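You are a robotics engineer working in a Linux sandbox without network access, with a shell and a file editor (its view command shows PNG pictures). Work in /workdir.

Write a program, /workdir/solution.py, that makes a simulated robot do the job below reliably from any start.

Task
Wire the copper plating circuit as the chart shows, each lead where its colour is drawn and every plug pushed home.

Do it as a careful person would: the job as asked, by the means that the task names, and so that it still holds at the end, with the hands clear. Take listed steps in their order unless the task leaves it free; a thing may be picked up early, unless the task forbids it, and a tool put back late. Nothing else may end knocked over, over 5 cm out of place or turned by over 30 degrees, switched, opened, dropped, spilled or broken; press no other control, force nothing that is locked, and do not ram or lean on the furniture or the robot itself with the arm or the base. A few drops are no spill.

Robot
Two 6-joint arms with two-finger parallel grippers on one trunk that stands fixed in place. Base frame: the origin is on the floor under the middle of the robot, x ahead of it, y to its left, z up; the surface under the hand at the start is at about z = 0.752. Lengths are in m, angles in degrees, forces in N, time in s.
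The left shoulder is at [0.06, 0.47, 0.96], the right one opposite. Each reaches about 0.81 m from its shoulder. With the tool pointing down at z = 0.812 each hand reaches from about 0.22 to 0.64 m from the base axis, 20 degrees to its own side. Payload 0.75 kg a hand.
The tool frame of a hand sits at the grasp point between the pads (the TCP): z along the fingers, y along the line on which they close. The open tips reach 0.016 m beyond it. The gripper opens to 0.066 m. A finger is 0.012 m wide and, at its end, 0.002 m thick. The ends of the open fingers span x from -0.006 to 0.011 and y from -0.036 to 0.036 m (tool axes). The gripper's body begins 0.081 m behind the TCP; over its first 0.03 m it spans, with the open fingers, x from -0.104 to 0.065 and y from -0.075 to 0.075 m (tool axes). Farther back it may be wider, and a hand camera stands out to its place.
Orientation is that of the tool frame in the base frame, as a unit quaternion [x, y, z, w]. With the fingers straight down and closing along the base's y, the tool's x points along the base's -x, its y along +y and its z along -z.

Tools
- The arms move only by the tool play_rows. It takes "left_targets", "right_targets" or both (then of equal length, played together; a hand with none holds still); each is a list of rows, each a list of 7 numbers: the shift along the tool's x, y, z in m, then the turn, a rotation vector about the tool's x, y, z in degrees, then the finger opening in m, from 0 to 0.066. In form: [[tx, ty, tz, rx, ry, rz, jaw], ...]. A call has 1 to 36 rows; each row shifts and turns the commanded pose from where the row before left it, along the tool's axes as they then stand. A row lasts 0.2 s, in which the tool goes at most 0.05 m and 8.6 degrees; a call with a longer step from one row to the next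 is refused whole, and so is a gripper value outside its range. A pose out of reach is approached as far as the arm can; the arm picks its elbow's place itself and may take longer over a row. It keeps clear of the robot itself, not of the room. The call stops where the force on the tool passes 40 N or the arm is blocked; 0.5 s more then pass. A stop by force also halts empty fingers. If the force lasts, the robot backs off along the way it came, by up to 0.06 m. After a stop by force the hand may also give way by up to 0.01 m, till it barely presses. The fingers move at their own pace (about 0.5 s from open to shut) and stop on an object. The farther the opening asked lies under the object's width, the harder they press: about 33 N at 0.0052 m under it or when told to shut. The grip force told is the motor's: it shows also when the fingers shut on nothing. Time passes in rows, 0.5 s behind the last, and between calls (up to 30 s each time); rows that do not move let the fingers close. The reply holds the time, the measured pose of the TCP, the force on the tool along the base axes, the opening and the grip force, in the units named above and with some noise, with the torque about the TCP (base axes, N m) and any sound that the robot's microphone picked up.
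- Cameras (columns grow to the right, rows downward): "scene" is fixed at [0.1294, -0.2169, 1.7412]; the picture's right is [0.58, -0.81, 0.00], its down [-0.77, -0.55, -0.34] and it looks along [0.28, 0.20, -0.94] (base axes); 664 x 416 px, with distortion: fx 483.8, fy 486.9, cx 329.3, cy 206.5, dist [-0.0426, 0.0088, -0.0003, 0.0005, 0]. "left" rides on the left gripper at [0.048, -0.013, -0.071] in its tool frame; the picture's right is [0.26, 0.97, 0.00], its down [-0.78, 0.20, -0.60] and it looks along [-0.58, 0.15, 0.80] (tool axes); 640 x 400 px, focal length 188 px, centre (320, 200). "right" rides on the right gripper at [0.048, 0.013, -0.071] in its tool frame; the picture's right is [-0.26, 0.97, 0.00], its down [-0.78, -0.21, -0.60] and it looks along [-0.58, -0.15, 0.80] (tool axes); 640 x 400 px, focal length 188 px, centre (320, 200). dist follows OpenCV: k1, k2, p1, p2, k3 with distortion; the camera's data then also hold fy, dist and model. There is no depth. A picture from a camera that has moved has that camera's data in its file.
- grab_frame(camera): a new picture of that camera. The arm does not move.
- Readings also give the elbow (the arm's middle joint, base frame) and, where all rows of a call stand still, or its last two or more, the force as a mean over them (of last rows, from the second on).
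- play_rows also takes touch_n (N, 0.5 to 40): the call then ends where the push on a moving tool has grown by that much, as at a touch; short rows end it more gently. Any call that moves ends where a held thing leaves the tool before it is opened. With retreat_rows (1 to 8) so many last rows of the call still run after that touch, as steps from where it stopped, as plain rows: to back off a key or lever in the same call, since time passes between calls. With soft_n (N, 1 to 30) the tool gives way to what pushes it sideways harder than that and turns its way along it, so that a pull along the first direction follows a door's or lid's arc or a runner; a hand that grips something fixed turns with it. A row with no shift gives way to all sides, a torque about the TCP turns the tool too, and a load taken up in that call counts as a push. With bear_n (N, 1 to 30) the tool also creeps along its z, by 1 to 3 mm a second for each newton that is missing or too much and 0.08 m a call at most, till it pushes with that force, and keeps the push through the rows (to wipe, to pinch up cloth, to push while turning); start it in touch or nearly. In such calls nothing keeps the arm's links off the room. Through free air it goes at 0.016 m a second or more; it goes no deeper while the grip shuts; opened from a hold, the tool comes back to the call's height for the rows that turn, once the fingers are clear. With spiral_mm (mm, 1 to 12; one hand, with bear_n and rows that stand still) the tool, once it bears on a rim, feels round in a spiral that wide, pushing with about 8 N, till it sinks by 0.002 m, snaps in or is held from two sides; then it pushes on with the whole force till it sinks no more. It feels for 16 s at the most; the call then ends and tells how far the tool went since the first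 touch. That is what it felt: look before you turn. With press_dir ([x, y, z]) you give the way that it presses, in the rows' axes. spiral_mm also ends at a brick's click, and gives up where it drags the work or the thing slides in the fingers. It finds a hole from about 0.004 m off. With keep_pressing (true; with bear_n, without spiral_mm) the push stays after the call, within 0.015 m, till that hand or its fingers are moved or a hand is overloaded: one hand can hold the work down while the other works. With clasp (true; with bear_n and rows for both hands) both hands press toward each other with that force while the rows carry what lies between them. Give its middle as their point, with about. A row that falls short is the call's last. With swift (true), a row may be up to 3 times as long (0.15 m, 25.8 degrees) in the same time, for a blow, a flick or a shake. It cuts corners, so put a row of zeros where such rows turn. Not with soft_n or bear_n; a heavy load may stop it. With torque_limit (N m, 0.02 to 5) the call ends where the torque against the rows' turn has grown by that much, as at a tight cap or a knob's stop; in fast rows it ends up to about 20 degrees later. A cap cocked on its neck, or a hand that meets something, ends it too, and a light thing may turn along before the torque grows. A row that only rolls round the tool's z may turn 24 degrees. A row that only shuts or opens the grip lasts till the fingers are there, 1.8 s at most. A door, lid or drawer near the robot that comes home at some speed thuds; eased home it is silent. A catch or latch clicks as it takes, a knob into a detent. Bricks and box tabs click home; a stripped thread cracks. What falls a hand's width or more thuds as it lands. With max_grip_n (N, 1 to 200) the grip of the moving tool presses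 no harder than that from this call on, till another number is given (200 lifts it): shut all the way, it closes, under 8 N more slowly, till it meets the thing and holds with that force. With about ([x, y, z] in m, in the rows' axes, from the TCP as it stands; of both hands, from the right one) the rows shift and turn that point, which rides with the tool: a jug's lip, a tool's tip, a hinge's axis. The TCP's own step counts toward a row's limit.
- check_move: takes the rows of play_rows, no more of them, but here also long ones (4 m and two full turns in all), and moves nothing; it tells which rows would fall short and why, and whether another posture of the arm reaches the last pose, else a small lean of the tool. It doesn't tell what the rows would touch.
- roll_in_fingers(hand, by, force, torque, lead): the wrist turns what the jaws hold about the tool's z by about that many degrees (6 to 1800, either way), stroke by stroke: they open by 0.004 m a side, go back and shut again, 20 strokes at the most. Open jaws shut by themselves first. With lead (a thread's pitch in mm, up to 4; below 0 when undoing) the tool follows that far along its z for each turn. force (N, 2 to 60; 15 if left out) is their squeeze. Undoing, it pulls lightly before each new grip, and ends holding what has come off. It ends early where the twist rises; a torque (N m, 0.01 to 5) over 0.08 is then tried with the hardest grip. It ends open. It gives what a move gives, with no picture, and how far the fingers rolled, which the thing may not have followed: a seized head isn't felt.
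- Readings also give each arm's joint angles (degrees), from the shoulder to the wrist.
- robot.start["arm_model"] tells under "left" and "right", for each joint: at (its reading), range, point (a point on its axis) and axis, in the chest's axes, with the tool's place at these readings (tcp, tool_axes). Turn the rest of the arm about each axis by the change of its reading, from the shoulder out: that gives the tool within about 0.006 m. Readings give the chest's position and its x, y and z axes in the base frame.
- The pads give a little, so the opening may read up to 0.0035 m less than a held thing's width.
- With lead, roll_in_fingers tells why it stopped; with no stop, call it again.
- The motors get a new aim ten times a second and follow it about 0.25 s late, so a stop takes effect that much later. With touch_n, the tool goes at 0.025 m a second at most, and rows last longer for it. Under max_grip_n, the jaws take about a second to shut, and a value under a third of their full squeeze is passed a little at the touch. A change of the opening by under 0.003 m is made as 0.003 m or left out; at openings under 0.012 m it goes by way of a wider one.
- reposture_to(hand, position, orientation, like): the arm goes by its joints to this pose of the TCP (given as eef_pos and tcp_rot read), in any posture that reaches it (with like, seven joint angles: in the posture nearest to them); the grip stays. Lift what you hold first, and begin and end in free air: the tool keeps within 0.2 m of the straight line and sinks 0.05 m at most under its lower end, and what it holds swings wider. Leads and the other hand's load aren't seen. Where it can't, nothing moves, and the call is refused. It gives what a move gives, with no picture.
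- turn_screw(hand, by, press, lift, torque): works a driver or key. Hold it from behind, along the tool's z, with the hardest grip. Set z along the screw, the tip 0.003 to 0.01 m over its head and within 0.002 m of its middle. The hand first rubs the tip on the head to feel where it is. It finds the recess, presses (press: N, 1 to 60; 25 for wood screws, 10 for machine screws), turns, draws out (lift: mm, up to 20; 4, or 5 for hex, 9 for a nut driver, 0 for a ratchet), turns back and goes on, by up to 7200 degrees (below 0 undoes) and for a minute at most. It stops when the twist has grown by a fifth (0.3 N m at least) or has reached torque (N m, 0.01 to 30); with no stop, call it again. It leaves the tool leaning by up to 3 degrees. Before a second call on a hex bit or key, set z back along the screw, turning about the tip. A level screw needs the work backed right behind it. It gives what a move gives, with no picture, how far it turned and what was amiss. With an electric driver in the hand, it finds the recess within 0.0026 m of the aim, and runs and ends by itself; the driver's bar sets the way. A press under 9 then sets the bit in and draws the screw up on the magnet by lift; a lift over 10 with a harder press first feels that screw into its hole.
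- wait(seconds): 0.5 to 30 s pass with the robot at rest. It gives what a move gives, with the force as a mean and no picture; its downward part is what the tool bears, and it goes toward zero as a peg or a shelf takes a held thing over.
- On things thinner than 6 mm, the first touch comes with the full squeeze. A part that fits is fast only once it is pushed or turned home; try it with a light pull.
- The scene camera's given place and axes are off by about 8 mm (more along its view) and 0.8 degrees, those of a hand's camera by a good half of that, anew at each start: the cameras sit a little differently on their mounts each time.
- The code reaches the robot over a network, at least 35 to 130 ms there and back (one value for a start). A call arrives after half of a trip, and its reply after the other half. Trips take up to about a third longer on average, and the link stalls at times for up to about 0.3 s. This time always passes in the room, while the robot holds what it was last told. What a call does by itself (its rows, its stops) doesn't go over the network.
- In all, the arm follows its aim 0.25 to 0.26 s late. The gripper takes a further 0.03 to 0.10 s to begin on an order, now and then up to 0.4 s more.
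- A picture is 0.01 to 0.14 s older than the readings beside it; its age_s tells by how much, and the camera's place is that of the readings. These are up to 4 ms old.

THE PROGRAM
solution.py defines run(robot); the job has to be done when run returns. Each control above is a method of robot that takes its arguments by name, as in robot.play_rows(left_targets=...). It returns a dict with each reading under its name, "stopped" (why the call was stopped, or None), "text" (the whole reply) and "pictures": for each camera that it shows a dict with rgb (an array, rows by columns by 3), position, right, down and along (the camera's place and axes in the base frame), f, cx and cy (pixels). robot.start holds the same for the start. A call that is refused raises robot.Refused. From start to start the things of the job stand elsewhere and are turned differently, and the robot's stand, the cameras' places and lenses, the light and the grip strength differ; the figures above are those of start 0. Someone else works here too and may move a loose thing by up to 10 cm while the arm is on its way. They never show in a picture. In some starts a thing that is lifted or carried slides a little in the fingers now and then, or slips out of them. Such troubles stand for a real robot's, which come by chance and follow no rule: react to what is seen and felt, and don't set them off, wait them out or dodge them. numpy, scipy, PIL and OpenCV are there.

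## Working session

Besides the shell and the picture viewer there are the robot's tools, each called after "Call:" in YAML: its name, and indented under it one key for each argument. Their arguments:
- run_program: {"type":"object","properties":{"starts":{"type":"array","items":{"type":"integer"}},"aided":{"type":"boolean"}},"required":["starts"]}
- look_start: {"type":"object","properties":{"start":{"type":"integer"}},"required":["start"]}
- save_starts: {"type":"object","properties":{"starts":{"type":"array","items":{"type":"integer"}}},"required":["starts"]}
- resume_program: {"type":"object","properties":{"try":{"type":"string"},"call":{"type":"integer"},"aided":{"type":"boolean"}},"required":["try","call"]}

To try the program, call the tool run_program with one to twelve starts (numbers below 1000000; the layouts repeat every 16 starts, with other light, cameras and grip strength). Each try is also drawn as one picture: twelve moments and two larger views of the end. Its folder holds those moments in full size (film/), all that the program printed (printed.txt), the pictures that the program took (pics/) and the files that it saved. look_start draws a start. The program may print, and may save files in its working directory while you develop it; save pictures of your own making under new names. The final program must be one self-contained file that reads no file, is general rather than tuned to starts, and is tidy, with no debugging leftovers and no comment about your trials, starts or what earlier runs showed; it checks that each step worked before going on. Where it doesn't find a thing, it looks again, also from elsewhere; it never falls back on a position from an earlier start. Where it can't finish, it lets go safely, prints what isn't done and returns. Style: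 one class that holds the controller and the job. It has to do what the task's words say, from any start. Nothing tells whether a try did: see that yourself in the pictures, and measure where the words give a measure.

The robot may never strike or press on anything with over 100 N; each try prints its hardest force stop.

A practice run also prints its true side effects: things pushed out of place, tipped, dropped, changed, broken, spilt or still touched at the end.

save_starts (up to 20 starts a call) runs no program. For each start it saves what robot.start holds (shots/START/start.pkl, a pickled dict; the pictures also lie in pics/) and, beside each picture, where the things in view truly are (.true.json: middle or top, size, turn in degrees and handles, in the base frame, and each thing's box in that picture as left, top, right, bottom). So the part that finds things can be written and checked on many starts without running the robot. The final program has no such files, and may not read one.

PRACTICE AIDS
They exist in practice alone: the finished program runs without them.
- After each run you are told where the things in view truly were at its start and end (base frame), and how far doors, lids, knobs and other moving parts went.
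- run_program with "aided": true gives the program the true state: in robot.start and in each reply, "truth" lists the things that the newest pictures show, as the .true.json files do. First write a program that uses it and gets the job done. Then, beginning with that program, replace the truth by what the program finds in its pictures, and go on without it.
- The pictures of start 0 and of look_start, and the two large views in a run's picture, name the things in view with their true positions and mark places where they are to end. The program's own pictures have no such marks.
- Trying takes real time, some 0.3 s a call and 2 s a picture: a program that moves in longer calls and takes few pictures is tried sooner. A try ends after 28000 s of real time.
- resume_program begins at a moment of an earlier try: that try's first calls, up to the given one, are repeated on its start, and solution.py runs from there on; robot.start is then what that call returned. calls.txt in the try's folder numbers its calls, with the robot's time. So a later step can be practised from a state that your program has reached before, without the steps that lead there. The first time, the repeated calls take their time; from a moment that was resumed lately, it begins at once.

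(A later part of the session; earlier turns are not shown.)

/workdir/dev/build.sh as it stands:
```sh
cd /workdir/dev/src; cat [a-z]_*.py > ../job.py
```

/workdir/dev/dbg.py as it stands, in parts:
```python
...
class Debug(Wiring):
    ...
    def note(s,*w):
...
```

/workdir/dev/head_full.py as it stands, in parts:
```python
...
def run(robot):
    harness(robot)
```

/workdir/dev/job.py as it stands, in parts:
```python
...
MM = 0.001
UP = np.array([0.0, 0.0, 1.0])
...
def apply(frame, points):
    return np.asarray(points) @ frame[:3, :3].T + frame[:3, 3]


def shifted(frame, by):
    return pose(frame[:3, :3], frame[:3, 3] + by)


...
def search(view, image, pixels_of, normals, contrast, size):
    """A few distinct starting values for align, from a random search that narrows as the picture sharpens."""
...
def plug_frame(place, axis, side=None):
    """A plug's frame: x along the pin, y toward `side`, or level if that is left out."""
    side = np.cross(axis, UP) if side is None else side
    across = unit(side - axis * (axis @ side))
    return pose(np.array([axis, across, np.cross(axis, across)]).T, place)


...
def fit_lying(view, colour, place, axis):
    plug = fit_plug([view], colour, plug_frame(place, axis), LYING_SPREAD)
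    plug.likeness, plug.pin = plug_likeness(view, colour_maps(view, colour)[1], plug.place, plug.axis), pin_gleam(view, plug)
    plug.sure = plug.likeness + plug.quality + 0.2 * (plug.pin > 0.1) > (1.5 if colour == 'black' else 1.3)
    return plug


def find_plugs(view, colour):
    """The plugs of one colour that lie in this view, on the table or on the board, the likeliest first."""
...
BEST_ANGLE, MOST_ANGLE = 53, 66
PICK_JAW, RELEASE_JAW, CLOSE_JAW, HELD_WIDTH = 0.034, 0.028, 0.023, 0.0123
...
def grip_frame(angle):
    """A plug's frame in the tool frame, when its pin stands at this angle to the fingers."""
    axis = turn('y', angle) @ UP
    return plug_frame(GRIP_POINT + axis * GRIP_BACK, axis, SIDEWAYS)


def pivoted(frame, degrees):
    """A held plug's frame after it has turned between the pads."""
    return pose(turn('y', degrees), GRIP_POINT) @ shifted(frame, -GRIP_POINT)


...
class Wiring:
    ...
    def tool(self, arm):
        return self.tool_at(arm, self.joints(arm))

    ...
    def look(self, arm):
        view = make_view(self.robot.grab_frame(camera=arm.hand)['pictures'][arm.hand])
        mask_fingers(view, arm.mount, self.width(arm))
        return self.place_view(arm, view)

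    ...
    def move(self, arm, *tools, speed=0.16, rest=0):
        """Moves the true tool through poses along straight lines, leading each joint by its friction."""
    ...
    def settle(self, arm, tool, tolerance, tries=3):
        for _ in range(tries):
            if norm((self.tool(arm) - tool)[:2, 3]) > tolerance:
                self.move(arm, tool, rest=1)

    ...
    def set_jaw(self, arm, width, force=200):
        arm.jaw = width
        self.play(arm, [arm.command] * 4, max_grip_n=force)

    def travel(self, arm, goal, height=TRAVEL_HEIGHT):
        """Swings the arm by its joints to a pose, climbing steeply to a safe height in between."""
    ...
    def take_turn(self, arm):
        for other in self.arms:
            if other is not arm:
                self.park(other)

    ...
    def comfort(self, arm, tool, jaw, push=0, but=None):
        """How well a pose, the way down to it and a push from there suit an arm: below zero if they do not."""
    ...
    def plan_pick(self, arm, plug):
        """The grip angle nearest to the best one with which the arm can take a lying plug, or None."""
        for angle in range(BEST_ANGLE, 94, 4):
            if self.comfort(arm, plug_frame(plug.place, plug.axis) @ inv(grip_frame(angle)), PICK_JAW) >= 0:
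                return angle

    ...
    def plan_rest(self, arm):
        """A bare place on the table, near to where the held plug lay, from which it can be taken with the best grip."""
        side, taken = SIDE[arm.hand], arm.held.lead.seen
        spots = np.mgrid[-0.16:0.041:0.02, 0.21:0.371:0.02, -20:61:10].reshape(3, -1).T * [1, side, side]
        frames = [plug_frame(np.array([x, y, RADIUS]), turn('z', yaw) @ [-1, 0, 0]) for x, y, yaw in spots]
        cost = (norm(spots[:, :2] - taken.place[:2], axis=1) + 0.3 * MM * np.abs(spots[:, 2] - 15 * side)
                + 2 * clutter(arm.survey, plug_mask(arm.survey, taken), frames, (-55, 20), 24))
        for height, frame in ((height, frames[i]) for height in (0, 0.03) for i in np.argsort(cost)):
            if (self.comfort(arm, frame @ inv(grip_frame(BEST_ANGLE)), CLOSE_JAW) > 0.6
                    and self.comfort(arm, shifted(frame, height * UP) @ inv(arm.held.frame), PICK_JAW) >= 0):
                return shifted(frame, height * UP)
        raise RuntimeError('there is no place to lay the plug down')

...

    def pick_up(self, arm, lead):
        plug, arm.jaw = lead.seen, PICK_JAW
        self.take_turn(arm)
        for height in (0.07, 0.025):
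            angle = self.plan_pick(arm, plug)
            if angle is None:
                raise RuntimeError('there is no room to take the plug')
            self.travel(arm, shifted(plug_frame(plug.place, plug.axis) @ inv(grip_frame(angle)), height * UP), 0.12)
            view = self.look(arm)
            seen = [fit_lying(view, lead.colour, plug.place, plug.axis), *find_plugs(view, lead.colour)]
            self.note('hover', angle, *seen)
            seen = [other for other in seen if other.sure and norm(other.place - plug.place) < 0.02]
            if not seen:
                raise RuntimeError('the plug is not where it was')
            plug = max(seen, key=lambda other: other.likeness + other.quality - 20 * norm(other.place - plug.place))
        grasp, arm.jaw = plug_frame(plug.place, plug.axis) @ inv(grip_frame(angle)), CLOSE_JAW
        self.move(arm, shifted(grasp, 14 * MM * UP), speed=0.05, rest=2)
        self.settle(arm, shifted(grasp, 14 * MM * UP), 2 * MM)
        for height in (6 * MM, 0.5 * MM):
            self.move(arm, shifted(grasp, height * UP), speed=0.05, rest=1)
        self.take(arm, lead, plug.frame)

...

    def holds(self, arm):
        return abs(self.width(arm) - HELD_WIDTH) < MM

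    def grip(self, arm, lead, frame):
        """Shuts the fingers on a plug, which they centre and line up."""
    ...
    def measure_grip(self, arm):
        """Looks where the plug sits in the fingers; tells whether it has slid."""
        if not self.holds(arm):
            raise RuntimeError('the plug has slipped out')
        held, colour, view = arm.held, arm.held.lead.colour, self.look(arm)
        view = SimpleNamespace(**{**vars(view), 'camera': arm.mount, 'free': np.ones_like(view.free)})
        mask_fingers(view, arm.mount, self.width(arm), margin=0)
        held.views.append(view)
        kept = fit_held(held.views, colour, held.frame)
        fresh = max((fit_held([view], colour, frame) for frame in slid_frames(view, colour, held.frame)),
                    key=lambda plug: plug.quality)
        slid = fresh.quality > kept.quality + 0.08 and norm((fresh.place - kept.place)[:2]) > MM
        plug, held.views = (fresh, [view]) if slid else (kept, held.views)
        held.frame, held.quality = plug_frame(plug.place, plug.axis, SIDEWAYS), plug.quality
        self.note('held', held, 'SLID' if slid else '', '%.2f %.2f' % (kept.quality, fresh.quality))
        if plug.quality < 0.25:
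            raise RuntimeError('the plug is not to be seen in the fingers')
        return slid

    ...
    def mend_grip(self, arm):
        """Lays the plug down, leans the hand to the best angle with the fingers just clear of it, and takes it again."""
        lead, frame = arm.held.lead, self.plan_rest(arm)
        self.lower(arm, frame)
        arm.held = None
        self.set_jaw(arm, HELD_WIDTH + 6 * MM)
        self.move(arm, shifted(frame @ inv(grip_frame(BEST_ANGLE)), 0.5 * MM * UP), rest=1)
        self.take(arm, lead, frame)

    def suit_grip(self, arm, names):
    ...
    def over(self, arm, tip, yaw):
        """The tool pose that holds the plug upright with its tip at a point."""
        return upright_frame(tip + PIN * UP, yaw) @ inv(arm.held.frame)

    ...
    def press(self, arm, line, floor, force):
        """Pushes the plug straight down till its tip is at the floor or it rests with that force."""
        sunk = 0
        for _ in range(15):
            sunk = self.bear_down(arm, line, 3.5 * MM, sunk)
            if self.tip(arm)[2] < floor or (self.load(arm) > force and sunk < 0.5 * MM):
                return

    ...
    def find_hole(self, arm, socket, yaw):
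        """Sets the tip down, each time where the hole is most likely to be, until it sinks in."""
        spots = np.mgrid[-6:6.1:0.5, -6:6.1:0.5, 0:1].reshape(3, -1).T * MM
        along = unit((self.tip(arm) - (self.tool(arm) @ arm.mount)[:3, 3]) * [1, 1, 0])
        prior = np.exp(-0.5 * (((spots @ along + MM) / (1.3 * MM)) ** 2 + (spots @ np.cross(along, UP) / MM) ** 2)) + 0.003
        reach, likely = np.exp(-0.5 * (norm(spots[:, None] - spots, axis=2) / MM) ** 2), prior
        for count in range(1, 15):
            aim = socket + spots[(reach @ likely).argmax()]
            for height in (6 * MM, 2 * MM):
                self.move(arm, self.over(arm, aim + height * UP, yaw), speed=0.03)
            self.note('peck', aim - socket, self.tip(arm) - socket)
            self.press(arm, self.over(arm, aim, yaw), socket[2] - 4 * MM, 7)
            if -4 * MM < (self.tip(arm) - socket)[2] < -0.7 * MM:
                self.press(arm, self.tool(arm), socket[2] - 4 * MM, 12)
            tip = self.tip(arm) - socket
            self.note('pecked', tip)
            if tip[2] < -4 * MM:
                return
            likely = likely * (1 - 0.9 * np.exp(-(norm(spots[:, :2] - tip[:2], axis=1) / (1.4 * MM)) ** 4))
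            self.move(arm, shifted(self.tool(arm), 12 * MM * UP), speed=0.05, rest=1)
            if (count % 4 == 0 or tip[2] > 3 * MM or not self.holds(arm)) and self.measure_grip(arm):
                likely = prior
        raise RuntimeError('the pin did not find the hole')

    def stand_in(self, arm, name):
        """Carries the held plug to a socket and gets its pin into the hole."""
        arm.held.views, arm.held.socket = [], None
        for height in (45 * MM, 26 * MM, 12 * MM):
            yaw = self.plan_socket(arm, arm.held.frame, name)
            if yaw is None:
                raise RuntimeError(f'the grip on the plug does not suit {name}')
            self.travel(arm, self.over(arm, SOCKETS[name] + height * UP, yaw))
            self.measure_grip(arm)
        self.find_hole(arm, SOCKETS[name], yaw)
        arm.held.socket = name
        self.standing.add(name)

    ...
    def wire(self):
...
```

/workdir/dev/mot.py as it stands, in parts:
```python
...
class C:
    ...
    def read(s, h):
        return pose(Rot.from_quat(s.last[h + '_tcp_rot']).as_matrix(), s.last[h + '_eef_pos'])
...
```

```bash
cd /workdir; awk '/CHECKPOINT blue 297/,/CHECKPOINT blue 411/' runs/018_start157/log.txt | grep -v "^#.* right [0-9]" | sed 's/lag \[.*\] F/F/' | cut -c1-190 | awk '/press/{p=$0;next}{if(p)print p;p="";print}' | head -90
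```

```text
CHECKPOINT blue 297
#298 left 20 t 401.2 at [-101.2  360.5  286.4] F [3.8, -4.8, 0.5] w 0.0283 0.1   
#300 look 56 right True q 0.47 n 546 s 1.1 [ 0.5  1.1 -0.8] [ 0.2 -0.  -0. ]
       truth  ; tool pitch 52.5 
  * standing blue [-92.5  51.5  83.2] yaw 31.8 pitch -89.8 q 0.46 sh 1.00 like 0.00 gap 6.3
#302 look 57 right True q 0.43 n 499 s 0.7 [ 0.1  0.4 -1.1] [ 0.  -0.1 -0.1]
       truth blu [-92.5  52.   94. ] yaw -35 tilt 0 ; tool pitch 52.3 
  * standing blue [-93.1  51.8  84.2] yaw 46.6 pitch -89.5 q 0.51 sh 1.00 like 0.00 gap 7.3
  * aside [0.5]
  * expected blue [15.7  0.  20.9] ang 52.2 lean -0.0 q 0.00
#308 look 58 right True q 0.38 n 540 s 0.5 [ 0.4  0.8 -0.6] [-0.  0. -0.]
       truth blu [-92.5  53.  142. ] yaw -33 tilt 1 ; tool pitch 52.2 held centre [-94.1  53.5 145.1]
  * held blue [16.   0.2 22.2] ang 51.6 lean 0.9 q 0.47  0.47 0.44
#310 look 59 right True q 0.38 n 433 s 0.8 [ 0.7  0.9 -0.8] [ 0.  -0.   0.1]
       truth blu [-90.5 -52.  122. ] yaw -13 tilt 1 ; tool pitch 51.8 held centre [-91.1 -52.8 123.8]
  * held blue [16.   0.2 21.6] ang 51.6 lean 0.9 q 0.46  0.46 0.46
#312 look 60 right True q 0.41 n 401 s 0.4 [ 0.3  0.7 -0.5] [ 0.  -0.1  0.1]
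       truth yel [ -92.5 -110.    60. ] yaw 81 tilt 1 | blu [-91.5 -54.  101. ] yaw -13 tilt 2 ; tool pitch 51.4 held centre [-92.9 -54.9 102.5]
  * held blue [16.1  0.3 21.7] ang 51.1 lean 0.8 q 0.44  0.44 0.38
#314 look 61 right True q 0.37 n 362 s 0.2 [-0.1  0.5 -0.3] [ 0.1 -0.  -0. ]
       truth yel [ -92.5 -110.    60. ] yaw 81 tilt 1 | blu [-92.5 -53.   87. ] yaw -13 tilt 1 ; tool pitch 51.3 held centre [-93.4 -54.   88. ]
  * held blue [16.2  0.3 21.6] ang 51.7 lean 1.0 q 0.41  0.41 0.39
  * peck [-1.  0.  0.] [-1.8 -1.1  0.8] F [0.3, -1.3, 0.9] 0.0129
  * press [-0.6 -0.4 -0.8] [-0.  -0.2 -0. ] F [-0.5, -2.8, 14.2] 0.0129
  * pecked [-0.6 -0.4 -0.8]
  * peck [-2.   0.5  0. ] [-2.1 -0.8  1.2] F [-3.1, -3.2, 1.3] 0.0126
  * press [-1.   0.4 -0.6] [-0.2  0.1  0.1] F [-3.0, -4.2, 11.6] 0.0126
  * pecked [-1.   0.4 -0.6]
  * peck [-2.5  0.5  0. ] [-1.9  0.8  1.7] F [0.9, 0.3, 1.9] 0.0126
  * press [-2.2 -1.1 -0.7] [-0.1 -0.2 -0.1] F [-1.1, -1.4, 13.0] 0.0126
  * pecked [-2.2 -1.1 -0.7]
  * peck [-2.5  1.   0. ] [-1.9  1.5  2.2] F [-1.2, -1.2, 2.6] 0.0126
  * press [-2.5  1.6 -0.7] [-0.   0.   0.1] F [-2.9, -1.4, 7.3] 0.0123
  * pecked [-2.5  1.6 -0.7]
#337 look 62 right True q 0.40 n 373 s 0.4 [ 0.4  0.8 -0.1] [-0.  -0.   0.1]
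       truth yel [ -92.5 -110.    60. ] yaw 81 tilt 1 | blu [-94.5 -52.   90. ] yaw -7 tilt 6 ; tool pitch 51.4 held centre [-95.5 -53.   91.3]
  * held blue [16.1  0.3 21.9] ang 52.3 lean 1.0 q 0.39  0.39 0.39
  * peck [0.5 0.5 0. ] [ 1.3 -1.   2.7] F [1.0, 0.0, 2.2] 0.0123
  * press [ 0.8 -2.1 -0.7] [-0.7 -0.3 -0. ] F [-1.4, -2.4, 12.7] 0.0123
  * pecked [ 0.8 -2.1 -0.7]
  * peck [0.5 0.5 0. ] [ 0.8 -1.3  1.5] F [-1.2, -3.6, 2.4] 0.0123
  * press [ 3.   1.9 -1.3] [ 0.2 -0.3  0.1] F [-0.7, -1.9, 14.0] 0.0123
  * pecked [ 3.   1.9 -1.3]
  * peck [0.5 0.5 0. ] [ 0.7 -1.5  0.2] F [0.2, 0.3, 2.0] 0.0123
  * press [ 0.4 -1.8 -1.1] [ 0.2  0.  -0.1] F [-0.8, -2.0, 15.1] 0.0123
  * pecked [ 0.4 -1.8 -1.1]
  * peck [0.5 1.  0. ] [1.8 2.5 2.5] F [1.0, 1.0, 2.8] 0.0123
  * press [ 1.4  0.1 -1.6] [ 0.  -0.1  0.2] F [-1.2, -2.3, 17.3] 0.0123
  * pecked [ 1.4  0.1 -1.6]
#363 look 63 right True q 0.39 n 374 s 0.1 [ 0.1  0.5 -0. ] [-0. -0. -0.]
       truth yel [ -92.5 -110.    60. ] yaw 81 tilt 1 | blu [-93.5 -53.   89. ] yaw -1 tilt 11 ; tool pitch 52.2 held centre [-93.1 -54.6  89.8]
  * held blue [16.1  0.3 21.6] ang 51.8 lean 0.8 q 0.35  0.35 0.41
  * peck [-0.5  1.5  0. ] [0.2 2.  1.7] F [-0.4, -1.6, 1.9] 0.0123
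  * press [ 0.5  1.7 -1.8] [ 0.3 -0.1 -0.1] F [-1.5, -1.4, 17.5] 0.0123
  * pecked [ 0.5  1.7 -1.8]
  * peck [-3.  0.  0.] [-2.7  0.1  2.7] F [0.9, 1.0, 1.9] 0.0123
  * press [-2.8 -1.  -2. ] [0.1 0.  0.1] F [-0.6, -3.2, 16.7] 0.0123
  * pecked [-2.8 -1.  -2. ]
  * peck [-2.5  0.5  0. ] [-1.1 -0.1  1.9] F [-0.2, -3.2, 2.3] 0.0123
  * press [-1.2  2.  -2.1] [ 0.2 -0.3  0.2] F [-1.6, -1.4, 16.0] 0.0123
  * pecked [-1.2  2.  -2.1]
  * peck [-3.   0.5  0. ] [-2.7  0.9  2.6] F [1.0, 0.5, 1.6] 0.0123
  * press [-1.4 -0.4 -2.7] [ 0.1 -0.3  0.2] F [0.0, -0.6, 18.5] 0.0123
  * pecked [-1.4 -0.4 -2.7]
#393 look 64 right True q 0.37 n 370 s 0.3 [-0.   0.8 -0.3] [ 0. -0. -0.]
       truth yel [ -92.5 -110.    60. ] yaw 81 tilt 1 | blu [-96.5 -53.   89. ] yaw -1 tilt 16 ; tool pitch 51.8 held centre [-95.6 -54.6  88.6]
  * held blue [18.1  0.1 15.8] ang 66.1 lean -0.2 q 0.44 SLID 0.33 0.44
  * peck [-1.  0.  0.] [-0.8 -1.2  1.4] F [1.5, 1.7, 1.9] 0.0123
  * press [-0.8 -2.8 -0.8] [ 0. -0.  0.] F [-5.0, -2.8, 14.9] 0.0123
  * pecked [-0.8 -2.8 -0.8]
  * peck [-1.  0.  0.] [-1.1 -0.2  0.6] F [-0.7, -2.9, 3.5] 0.0123
  * press [-0.7  0.8 -4.2] [-0.1  0.   0.4] F [3.4, 0.3, 4.7] 0.0123
  * pecked [-0.7  0.8 -4.2]
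  * press [ -1.8  -0.1 -10.6] [-0.5  0.3  0.1] F [6.2, 3.8, 5.6] 0.0123
blue lead: the right arm was stopped: out of reach
CHECKPOINT blue 411
```

```bash
cd /workdir; awk '/CHECKPOINT black 364/,/CHECKPOINT black 399/' runs/018_start146/log.txt | sed 's/lag \[.*\] F/F/' | cut -c1-200 | sed -n '1,60p'
```

```text
CHECKPOINT black 364
#365 left 20 t 463.9 at [-101.9  363.   285.1] F [5.0, -1.4, 1.0] w 0.0278 0.0   
#366 right 11 t 466.7 at [ -24.1 -255.2  166.1] F [-7.2, -4.7, -0.7] w 0.066 0.0   
#367 look 71 right True q 0.39 n 228 s 0.1 [-0.   0.1  0. ] [-0.   0.   0.1]
       truth  ; tool pitch 20.5 
  * seen black [ -13.8 -267.     6.3] yaw 59.9 pitch 0.1 q 0.72 sh 1.00 like 1.00 0 0.00
#368 right 13 t 470.3 at [  -4.3 -246.9   84.8] F [1.3, 0.5, 1.7] w 0.034 0.0   
#369 look 72 right True q 0.38 n 205 s 1.5 [ 0.2  0.3 -1.1] [-0.1  0.3 -0.2]
       truth bla [  -8.5 -256.     7. ] yaw 59 tilt 90 ; tool pitch 13.1 
  * hover 77 black [ -14.1 -266.3    5.6] yaw 59.7 pitch 0.1 q 0.74 sh 1.00 like 1.00 black [ -14.1 -266.2    6. ] yaw 59.7 pitch -0.0 q 0.72 sh 1.00 like 1.00
#370 right 4 t 472.1 at [  -7.1 -248.    37.7] F [1.1, 0.7, 1.9] w 0.034 0.0   
#371 look 73 right True q 0.39 n 81 s 1.3 [ 0.7  1.1 -0.6] [-0.2  0.  -0.1]
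       truth bla [  -8.5 -256.     7. ] yaw 59 tilt 90 ; tool pitch 12.9 
  * hover 77 black [ -13.  -265.5    5.7] yaw 59.8 pitch 0.0 q 0.72 sh 1.00 like 1.00 black [ -13.2 -265.6    6.3] yaw 59.7 pitch -0.0 q 0.71 sh 1.00 like 1.00
#372 right 3 t 473.7 at [  -5.6 -246.8   26.3] F [-5.5, -4.2, 2.0] w 0.0229 0.0   
#373 right 2 t 474.6 at [  -3.9 -247.4   27.5] F [-0.1, -0.3, -3.1] w 0.0229 0.1   
#374 right 2 t 475.6 at [  -0.8 -246.2   21.2] F [-6.2, -3.1, 1.8] w 0.0229 0.1   
#375 right 2 t 476.5 at [  -1.7 -245.8   16.2] F [2.4, 0.9, 6.9] w 0.0228 0.1   
  * aside [-0.2]
#376 right 4 t 478.1 at [  -3.9 -244.2   16.1] F [-2.5, -0.2, 10.3] w 0.0122 31.7 {'max_grip_n': 200}  
  * expected black [19.8 -0.  15.3] ang 77.3 lean -0.0 q 0.00
#377 right 4 t 479.4 at [  -6.9 -244.6   76. ] F [-1.1, 0.1, -4.2] w 0.0122 31.4   
#378 look 74 right True q 0.31 n 231 s 1.7 [ 0.8  0.  -1. ] [-0.1  0.3 -0.1]
       truth bla [ -14.5 -255.    67. ] yaw 60 tilt 89 ; tool pitch 12.8 held centre [ -13.7 -253.6   66.4]
  * held black [21.5 -0.8 16.2] ang 77.9 lean -0.3 q 0.54  0.54 0.54
#379 right 17 t 484.2 at [  -2.1 -279.7   66.7] F [4.9, 2.9, -1.4] w 0.0122 32.0   
#380 right 6 t 485.9 at [   1.1 -281.4   16.1] F [1.8, 0.2, 14.3] w 0.0122 32.2   
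#381 right 4 t 487.7 at [   2.4 -279.7   16.3] F [3.3, 3.1, 12.1] w 0.0187 0.0 {'max_grip_n': 200}  
#382 right 7 t 489.6 at [   0.9 -281.    14. ] F [-7.9, -0.8, 4.1] w 0.0178 0.2   
  * aside [-1.1]
#383 right 4 t 491.2 at [   0.8 -281.2   14. ] F [-5.3, -0.6, 3.6] w 0.0123 30.0 {'max_grip_n': 200}  
  * expected black [14.1 -0.  20.3] ang 52.4 lean -0.0 q 0.00
#384 right 3 t 492.3 at [   0.8 -280.6   69.6] F [8.9, 2.3, -2.4] w 0.0123 30.1   
#385 look 75 right True q 0.44 n 106 s 0.4 [ 0.5 -0.4  0.2] [-0.   0.1 -0.1]
       truth bla [ -26.5 -266.    64. ] yaw -22 tilt 90 ; tool pitch 38.2 held centre [  -9.5 -273.8   61.9]
  * held black [32.1 -3.  25.1] ang 73.9 lean -5.1 q 0.51 SLID 0.13 0.51
#386 right 7 t 495.1 at [  10.8 -287.3   70.9] F [7.3, 2.9, -2.3] w 0.0123 30.5   
#387 right 6 t 496.8 at [   9.2 -290.1   20.4] F [0.4, -0.9, 4.9] w 0.0122 30.3   
#388 right 4 t 498.4 at [   7.8 -289.7   17.8] F [1.6, 0.7, 1.9] w 0.0183 0.0 {'max_grip_n': 200}  
#389 right 6 t 500.1 at [   0.1 -280.5   14.1] F [-7.7, -2.0, 3.7] w 0.0183 0.4   
  * aside [-1.1]
#390 right 4 t 501.7 at [   0.1 -280.4   14.1] F [-6.1, -2.1, 4.1] w 0.012 32.2 {'max_grip_n': 200}  
  * expected black [13.3 -0.  19.8] ang 52.3 lean -0.0 q 0.00
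#391 right 3 t 502.8 at [  -3.3 -281.3   68.9] F [8.9, 2.0, -3.3] w 0.012 31.8   
#392 look 76 right True q 0.42 n 107 s 0.2 [ 0.2 -0.4 -0.3] [-0.   0.1 -0.1]
       truth bla [ -31.5 -268.    64. ] yaw -18 tilt 98 ; tool pitch 38.3 held centre [ -13.1 -275.2   61.7]
  * held black [13.7 -1.1 21.4] ang 52.9 lean 1.0 q 0.22  0.22 0.19
black lead: the plug is not to be seen in the fingers
#393 right 3 t 504.7 at [  -5.5 -281.4   97.6] F [0.1, 0.8, -2.4] w 0.012 31.8   
#394 right 3 t 506.0 at [  -2.7 -278.9   63. ] F [-7.9, -2.3, 1.5] w 0.012 31.9   
#395 right 5 t 507.6 at [  -0.5 -279.5   14.2] F [-7.5, -1.4, 3.0] w 0.012 31.9   
#396 right 2 t 508.5 at [  -0.5 -279.    14.1] F [3.7, 0.9, -0.6] w 0.012 32.1   
#397 right 4 t 510.1 at [  -0.9 -278.5   13.8] F [5.2, 0.2, 1.4] w 0.0281 0.1 {'max_grip_n': 200}  
#398 right 4 t 511.4 at [  14.6 -288.9   47. ] F [-0.7, -0.3, -3.0] w 0.0281 0.1   
#399 right 3 t 512.6 at [  13.8 -288.7   86.3] F [-0.1, -0.3, -2.6] w 0.0281 0.2   
CHECKPOINT black 399
```

```bash
cd /workdir; cat > dev/t38.py <<'E'
import sys,re,glob,numpy as np
rows=[]
for f in sorted(sum([glob.glob('/workdir/runs/%s/log.txt'%p) for p in sys.argv[1:]],[])):
    cur=None
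    for l in open(f):
        if l.startswith('  * peck '): cur=[]
        elif l.startswith('  * press') and cur is not None:
            z=float(re.findall(r'-?\d+\.\d*',l)[2]);F=float(re.search(r'F \[.*?, .*?, (.*?)\]',l)[1]);cur.append((z,F))
        elif l.startswith('  * pecked'): rows.append(cur);cur=None
ok=[r for r in rows if r[-1][0]<-4];no=[r for r in rows if r[-1][0]>=-4]
print(len(ok),len(no))
print('peak force in successes',np.sort([round(max(F for z,F in r[:-1] or r)) for r in ok]))
for r in ok:
    if max(F for z,F in r[:-1] or r)>7.5: print('  ',' '.join('%.1f/%.0f'%x for x in r))
print('fail force',np.percentile([r[-1][1] for r in no],[10,50,90]),'steps',np.mean([len(r) for r in no]))
for r in no[::9]: print('  ',' '.join('%.1f/%.0f'%x for x in r))
E
python3 dev/t38.py '015*' '018*'
```

```text
66 87
peak force in successes [ 2  3  3  3  3  3  3  3  3  3  3  4  4  4  4  4  4  4  4  4  5  5  5  5
  5  5  5  5  5  5  5  5  5  5  5  5  5  5  5  6  6  6  6  6  6  6  6  6
  6  6  6  6  6  7  7  7  7  7  7  7  7  7  7  8  9 10]
   0.9/1 -1.4/3 -2.3/4 -2.8/6 -2.8/7 -3.4/8 -3.5/9 -9.5/5
   1.2/5 0.7/6 -1.3/6 -2.4/8 -4.5/7
   -0.6/3 -0.9/10 -5.3/6
fail force [ 7.3   8.6  14.28] steps 2.7471264367816093
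   1.0/7
   -0.3/6 -0.3/9
   2.0/-1 2.4/0 1.5/2 0.4/3 0.3/6 0.3/8
   -0.2/2 -0.0/5 -0.1/8
   -0.5/3 -0.5/9
   0.1/5 0.1/8
   -0.1/5 -0.1/8
   -0.1/3 -0.2/8
   -0.6/5 -0.6/12
   0.1/2 -1.6/4 -1.8/11 -2.1/16
```

```bash
cd /workdir/dev; python3 - <<'E'
s=open('src/e_job.py').read()
def rep(a,b):
    global s
    assert s.count(a)==1,a
    s=s.replace(a,b)
def cut(a,b,new):
    global s
    i=s.index(a);j=s.index(b,i) if b else len(s)
    s=s[:i]+new+s[j:]
cut("    def pick_up(","    def holds(",'''    def sight(self, arm, colour, frame):
        """The lying plug that is at this frame or has moved a little along its cord, or None."""
        view = self.look(arm)
        plugs = [fit_lying(view, colour, frame[:3, 3], frame[:3, 0]), *find_plugs(view, colour)]
        self.note('hover', *plugs)
        moves = [norm(apply(inv(frame), plug.place) * [0.5, 1, 1]) for plug in plugs]
        scores = [(plug.likeness + plug.quality - 20 * move, plug) for plug, move in zip(plugs, moves)
                  if plug.sure and move < 0.018 and plug.axis @ frame[:3, 0] > 0.7]
        return max(scores, key=lambda score: score[0])[1] if scores else None

    def pick_up(self, arm, lead):
        plug, arm.jaw = lead.seen, PICK_JAW
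        self.take_turn(arm)
        for height in (0.07, 0.025):
            angle = self.plan_pick(arm, plug)
            if angle is None:
                raise RuntimeError('there is no room to take the plug')
            self.travel(arm, shifted(grasp(plug.frame, angle), height * UP), 0.12)
            plug = self.sight(arm, lead.colour, plug.frame)
            if plug is None:
                raise RuntimeError('the plug is not where it was')
        arm.jaw, tool = CLOSE_JAW, grasp(plug.frame, angle)
        self.move(arm, shifted(tool, 14 * MM * UP), speed=0.05, rest=2)
        self.settle(arm, shifted(tool, 14 * MM * UP), 2 * MM)
        self.move(arm, shifted(tool, 6 * MM * UP), speed=0.05, rest=1)
        self.move(arm, tool, speed=0.05, rest=1)
        self.take(arm, lead, plug.frame, angle)

    def take(self, arm, lead, frame, angle):
        """Grips and lifts the plug that lies between the fingers, following it first if its cord has shifted it."""
        plug = self.sight(arm, lead.colour, frame)
        if plug and norm(plug.place - frame[:3, 3]) > 4 * MM:
            frame = plug.frame
            if self.comfort(arm, grasp(frame, angle), CLOSE_JAW) > -0.3:
                self.move(arm, grasp(frame, angle), speed=0.05, rest=1)
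        self.grip(arm, lead, frame)
        self.move(arm, shifted(self.tool(arm), 0.06 * UP), rest=1)
        self.measure_grip(arm)

''')
rep("self.comfort(arm, plug_frame(plug.place, plug.axis) @ inv(grip_frame(angle)), PICK_JAW)","self.comfort(arm, grasp(plug.frame, angle), PICK_JAW)")
rep("self.comfort(arm, frame @ inv(grip_frame(BEST_ANGLE)), CLOSE_JAW)","self.comfort(arm, grasp(frame, BEST_ANGLE), CLOSE_JAW)")
rep('''        self.set_jaw(arm, HELD_WIDTH + 6 * MM)
        self.move(arm, shifted(frame @ inv(grip_frame(BEST_ANGLE)), 0.5 * MM * UP), rest=1)
        self.take(arm, lead, frame)
''','''        self.set_jaw(arm, CLOSE_JAW - 2 * MM)
        self.move(arm, grasp(frame, BEST_ANGLE), rest=1)
        self.take(arm, lead, frame, BEST_ANGLE)
''')
rep("slid = fresh.quality > kept.quality + 0.08 and","slid = fresh.quality > kept.quality + (0.08 if held.views[1:] else 0.04) and")
cut("        reach, likely = np.exp","    def stand_in",'''        reach, likely, rim = np.exp(-0.5 * (norm(spots[:, None] - spots, axis=2) / MM) ** 2), prior, 0
        for count in range(1, 17):
            aim = socket + spots[(reach @ likely).argmax()]
            for height in (6 * MM, 2 * MM):
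                self.move(arm, self.over(arm, aim + height * UP, yaw), speed=0.03)
            self.note('peck', aim - socket, self.tip(arm) - socket)
            self.press(arm, self.over(arm, aim, yaw), socket[2] - 4 * MM, 6.5)
            if -4 * MM < (self.tip(arm) - socket)[2] < rim - 1.3 * MM:
                self.press(arm, self.tool(arm), socket[2] - 4 * MM, 11)
            tip = self.tip(arm) - socket
            self.note('pecked', tip)
            if tip[2] < -4 * MM:
                return
            rim += (tip[2] - rim) / 2
            likely = likely * (1 - 0.9 * np.exp(-(norm(spots[:, :2] - tip[:2], axis=1) / (1.4 * MM)) ** 4))
            self.move(arm, shifted(self.tool(arm), 12 * MM * UP), speed=0.05, rest=1)
            if count % 4 == 0 or tip[2] > 3 * MM or not self.holds(arm):
                arm.held.views = []
                likely = prior if self.measure_grip(arm) else prior * (likely / prior) ** 0.6
        raise RuntimeError('the pin did not find the hole')

''')
open('src/e_job.py','w').write(s)
s=open('src/d_plan.py').read()
s=s.replace('''def pivoted(''','''def grasp(frame, angle):
    """The tool pose that takes a lying plug at this angle."""
    return shifted(plug_frame(frame[:3, 3], frame[:3, 0]) @ inv(grip_frame(angle)), 0.5 * MM * UP)


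def pivoted(''')
open('src/d_plan.py','w').write(s)
E
sh build.sh; grep -n "grasp" job.py | head -20; cat > final.sh <<'E'
cd /workdir/dev; sh build.sh; grep -v "^ *self\.note(" job.py > final.py; printf '\n\ndef run(robot):\n    Wiring(robot).wire()\n' >> final.py; python3 -c "import final"; awk 'length>120{print FILENAME": "FNR": "length}' final.py | wc -l
E
sh final.sh
```

```text
630:def grasp(frame, angle):
853:            if self.comfort(arm, grasp(plug.frame, angle), PICK_JAW) >= 0:
876:            if (self.comfort(arm, grasp(frame, BEST_ANGLE), CLOSE_JAW) > 0.6
941:            self.travel(arm, shifted(grasp(plug.frame, angle), height * UP), 0.12)
945:        arm.jaw, tool = CLOSE_JAW, grasp(plug.frame, angle)
957:            if self.comfort(arm, grasp(frame, angle), CLOSE_JAW) > -0.3:
958:                self.move(arm, grasp(frame, angle), speed=0.05, rest=1)
1008:        self.move(arm, grasp(frame, BEST_ANGLE), rest=1)
18
```

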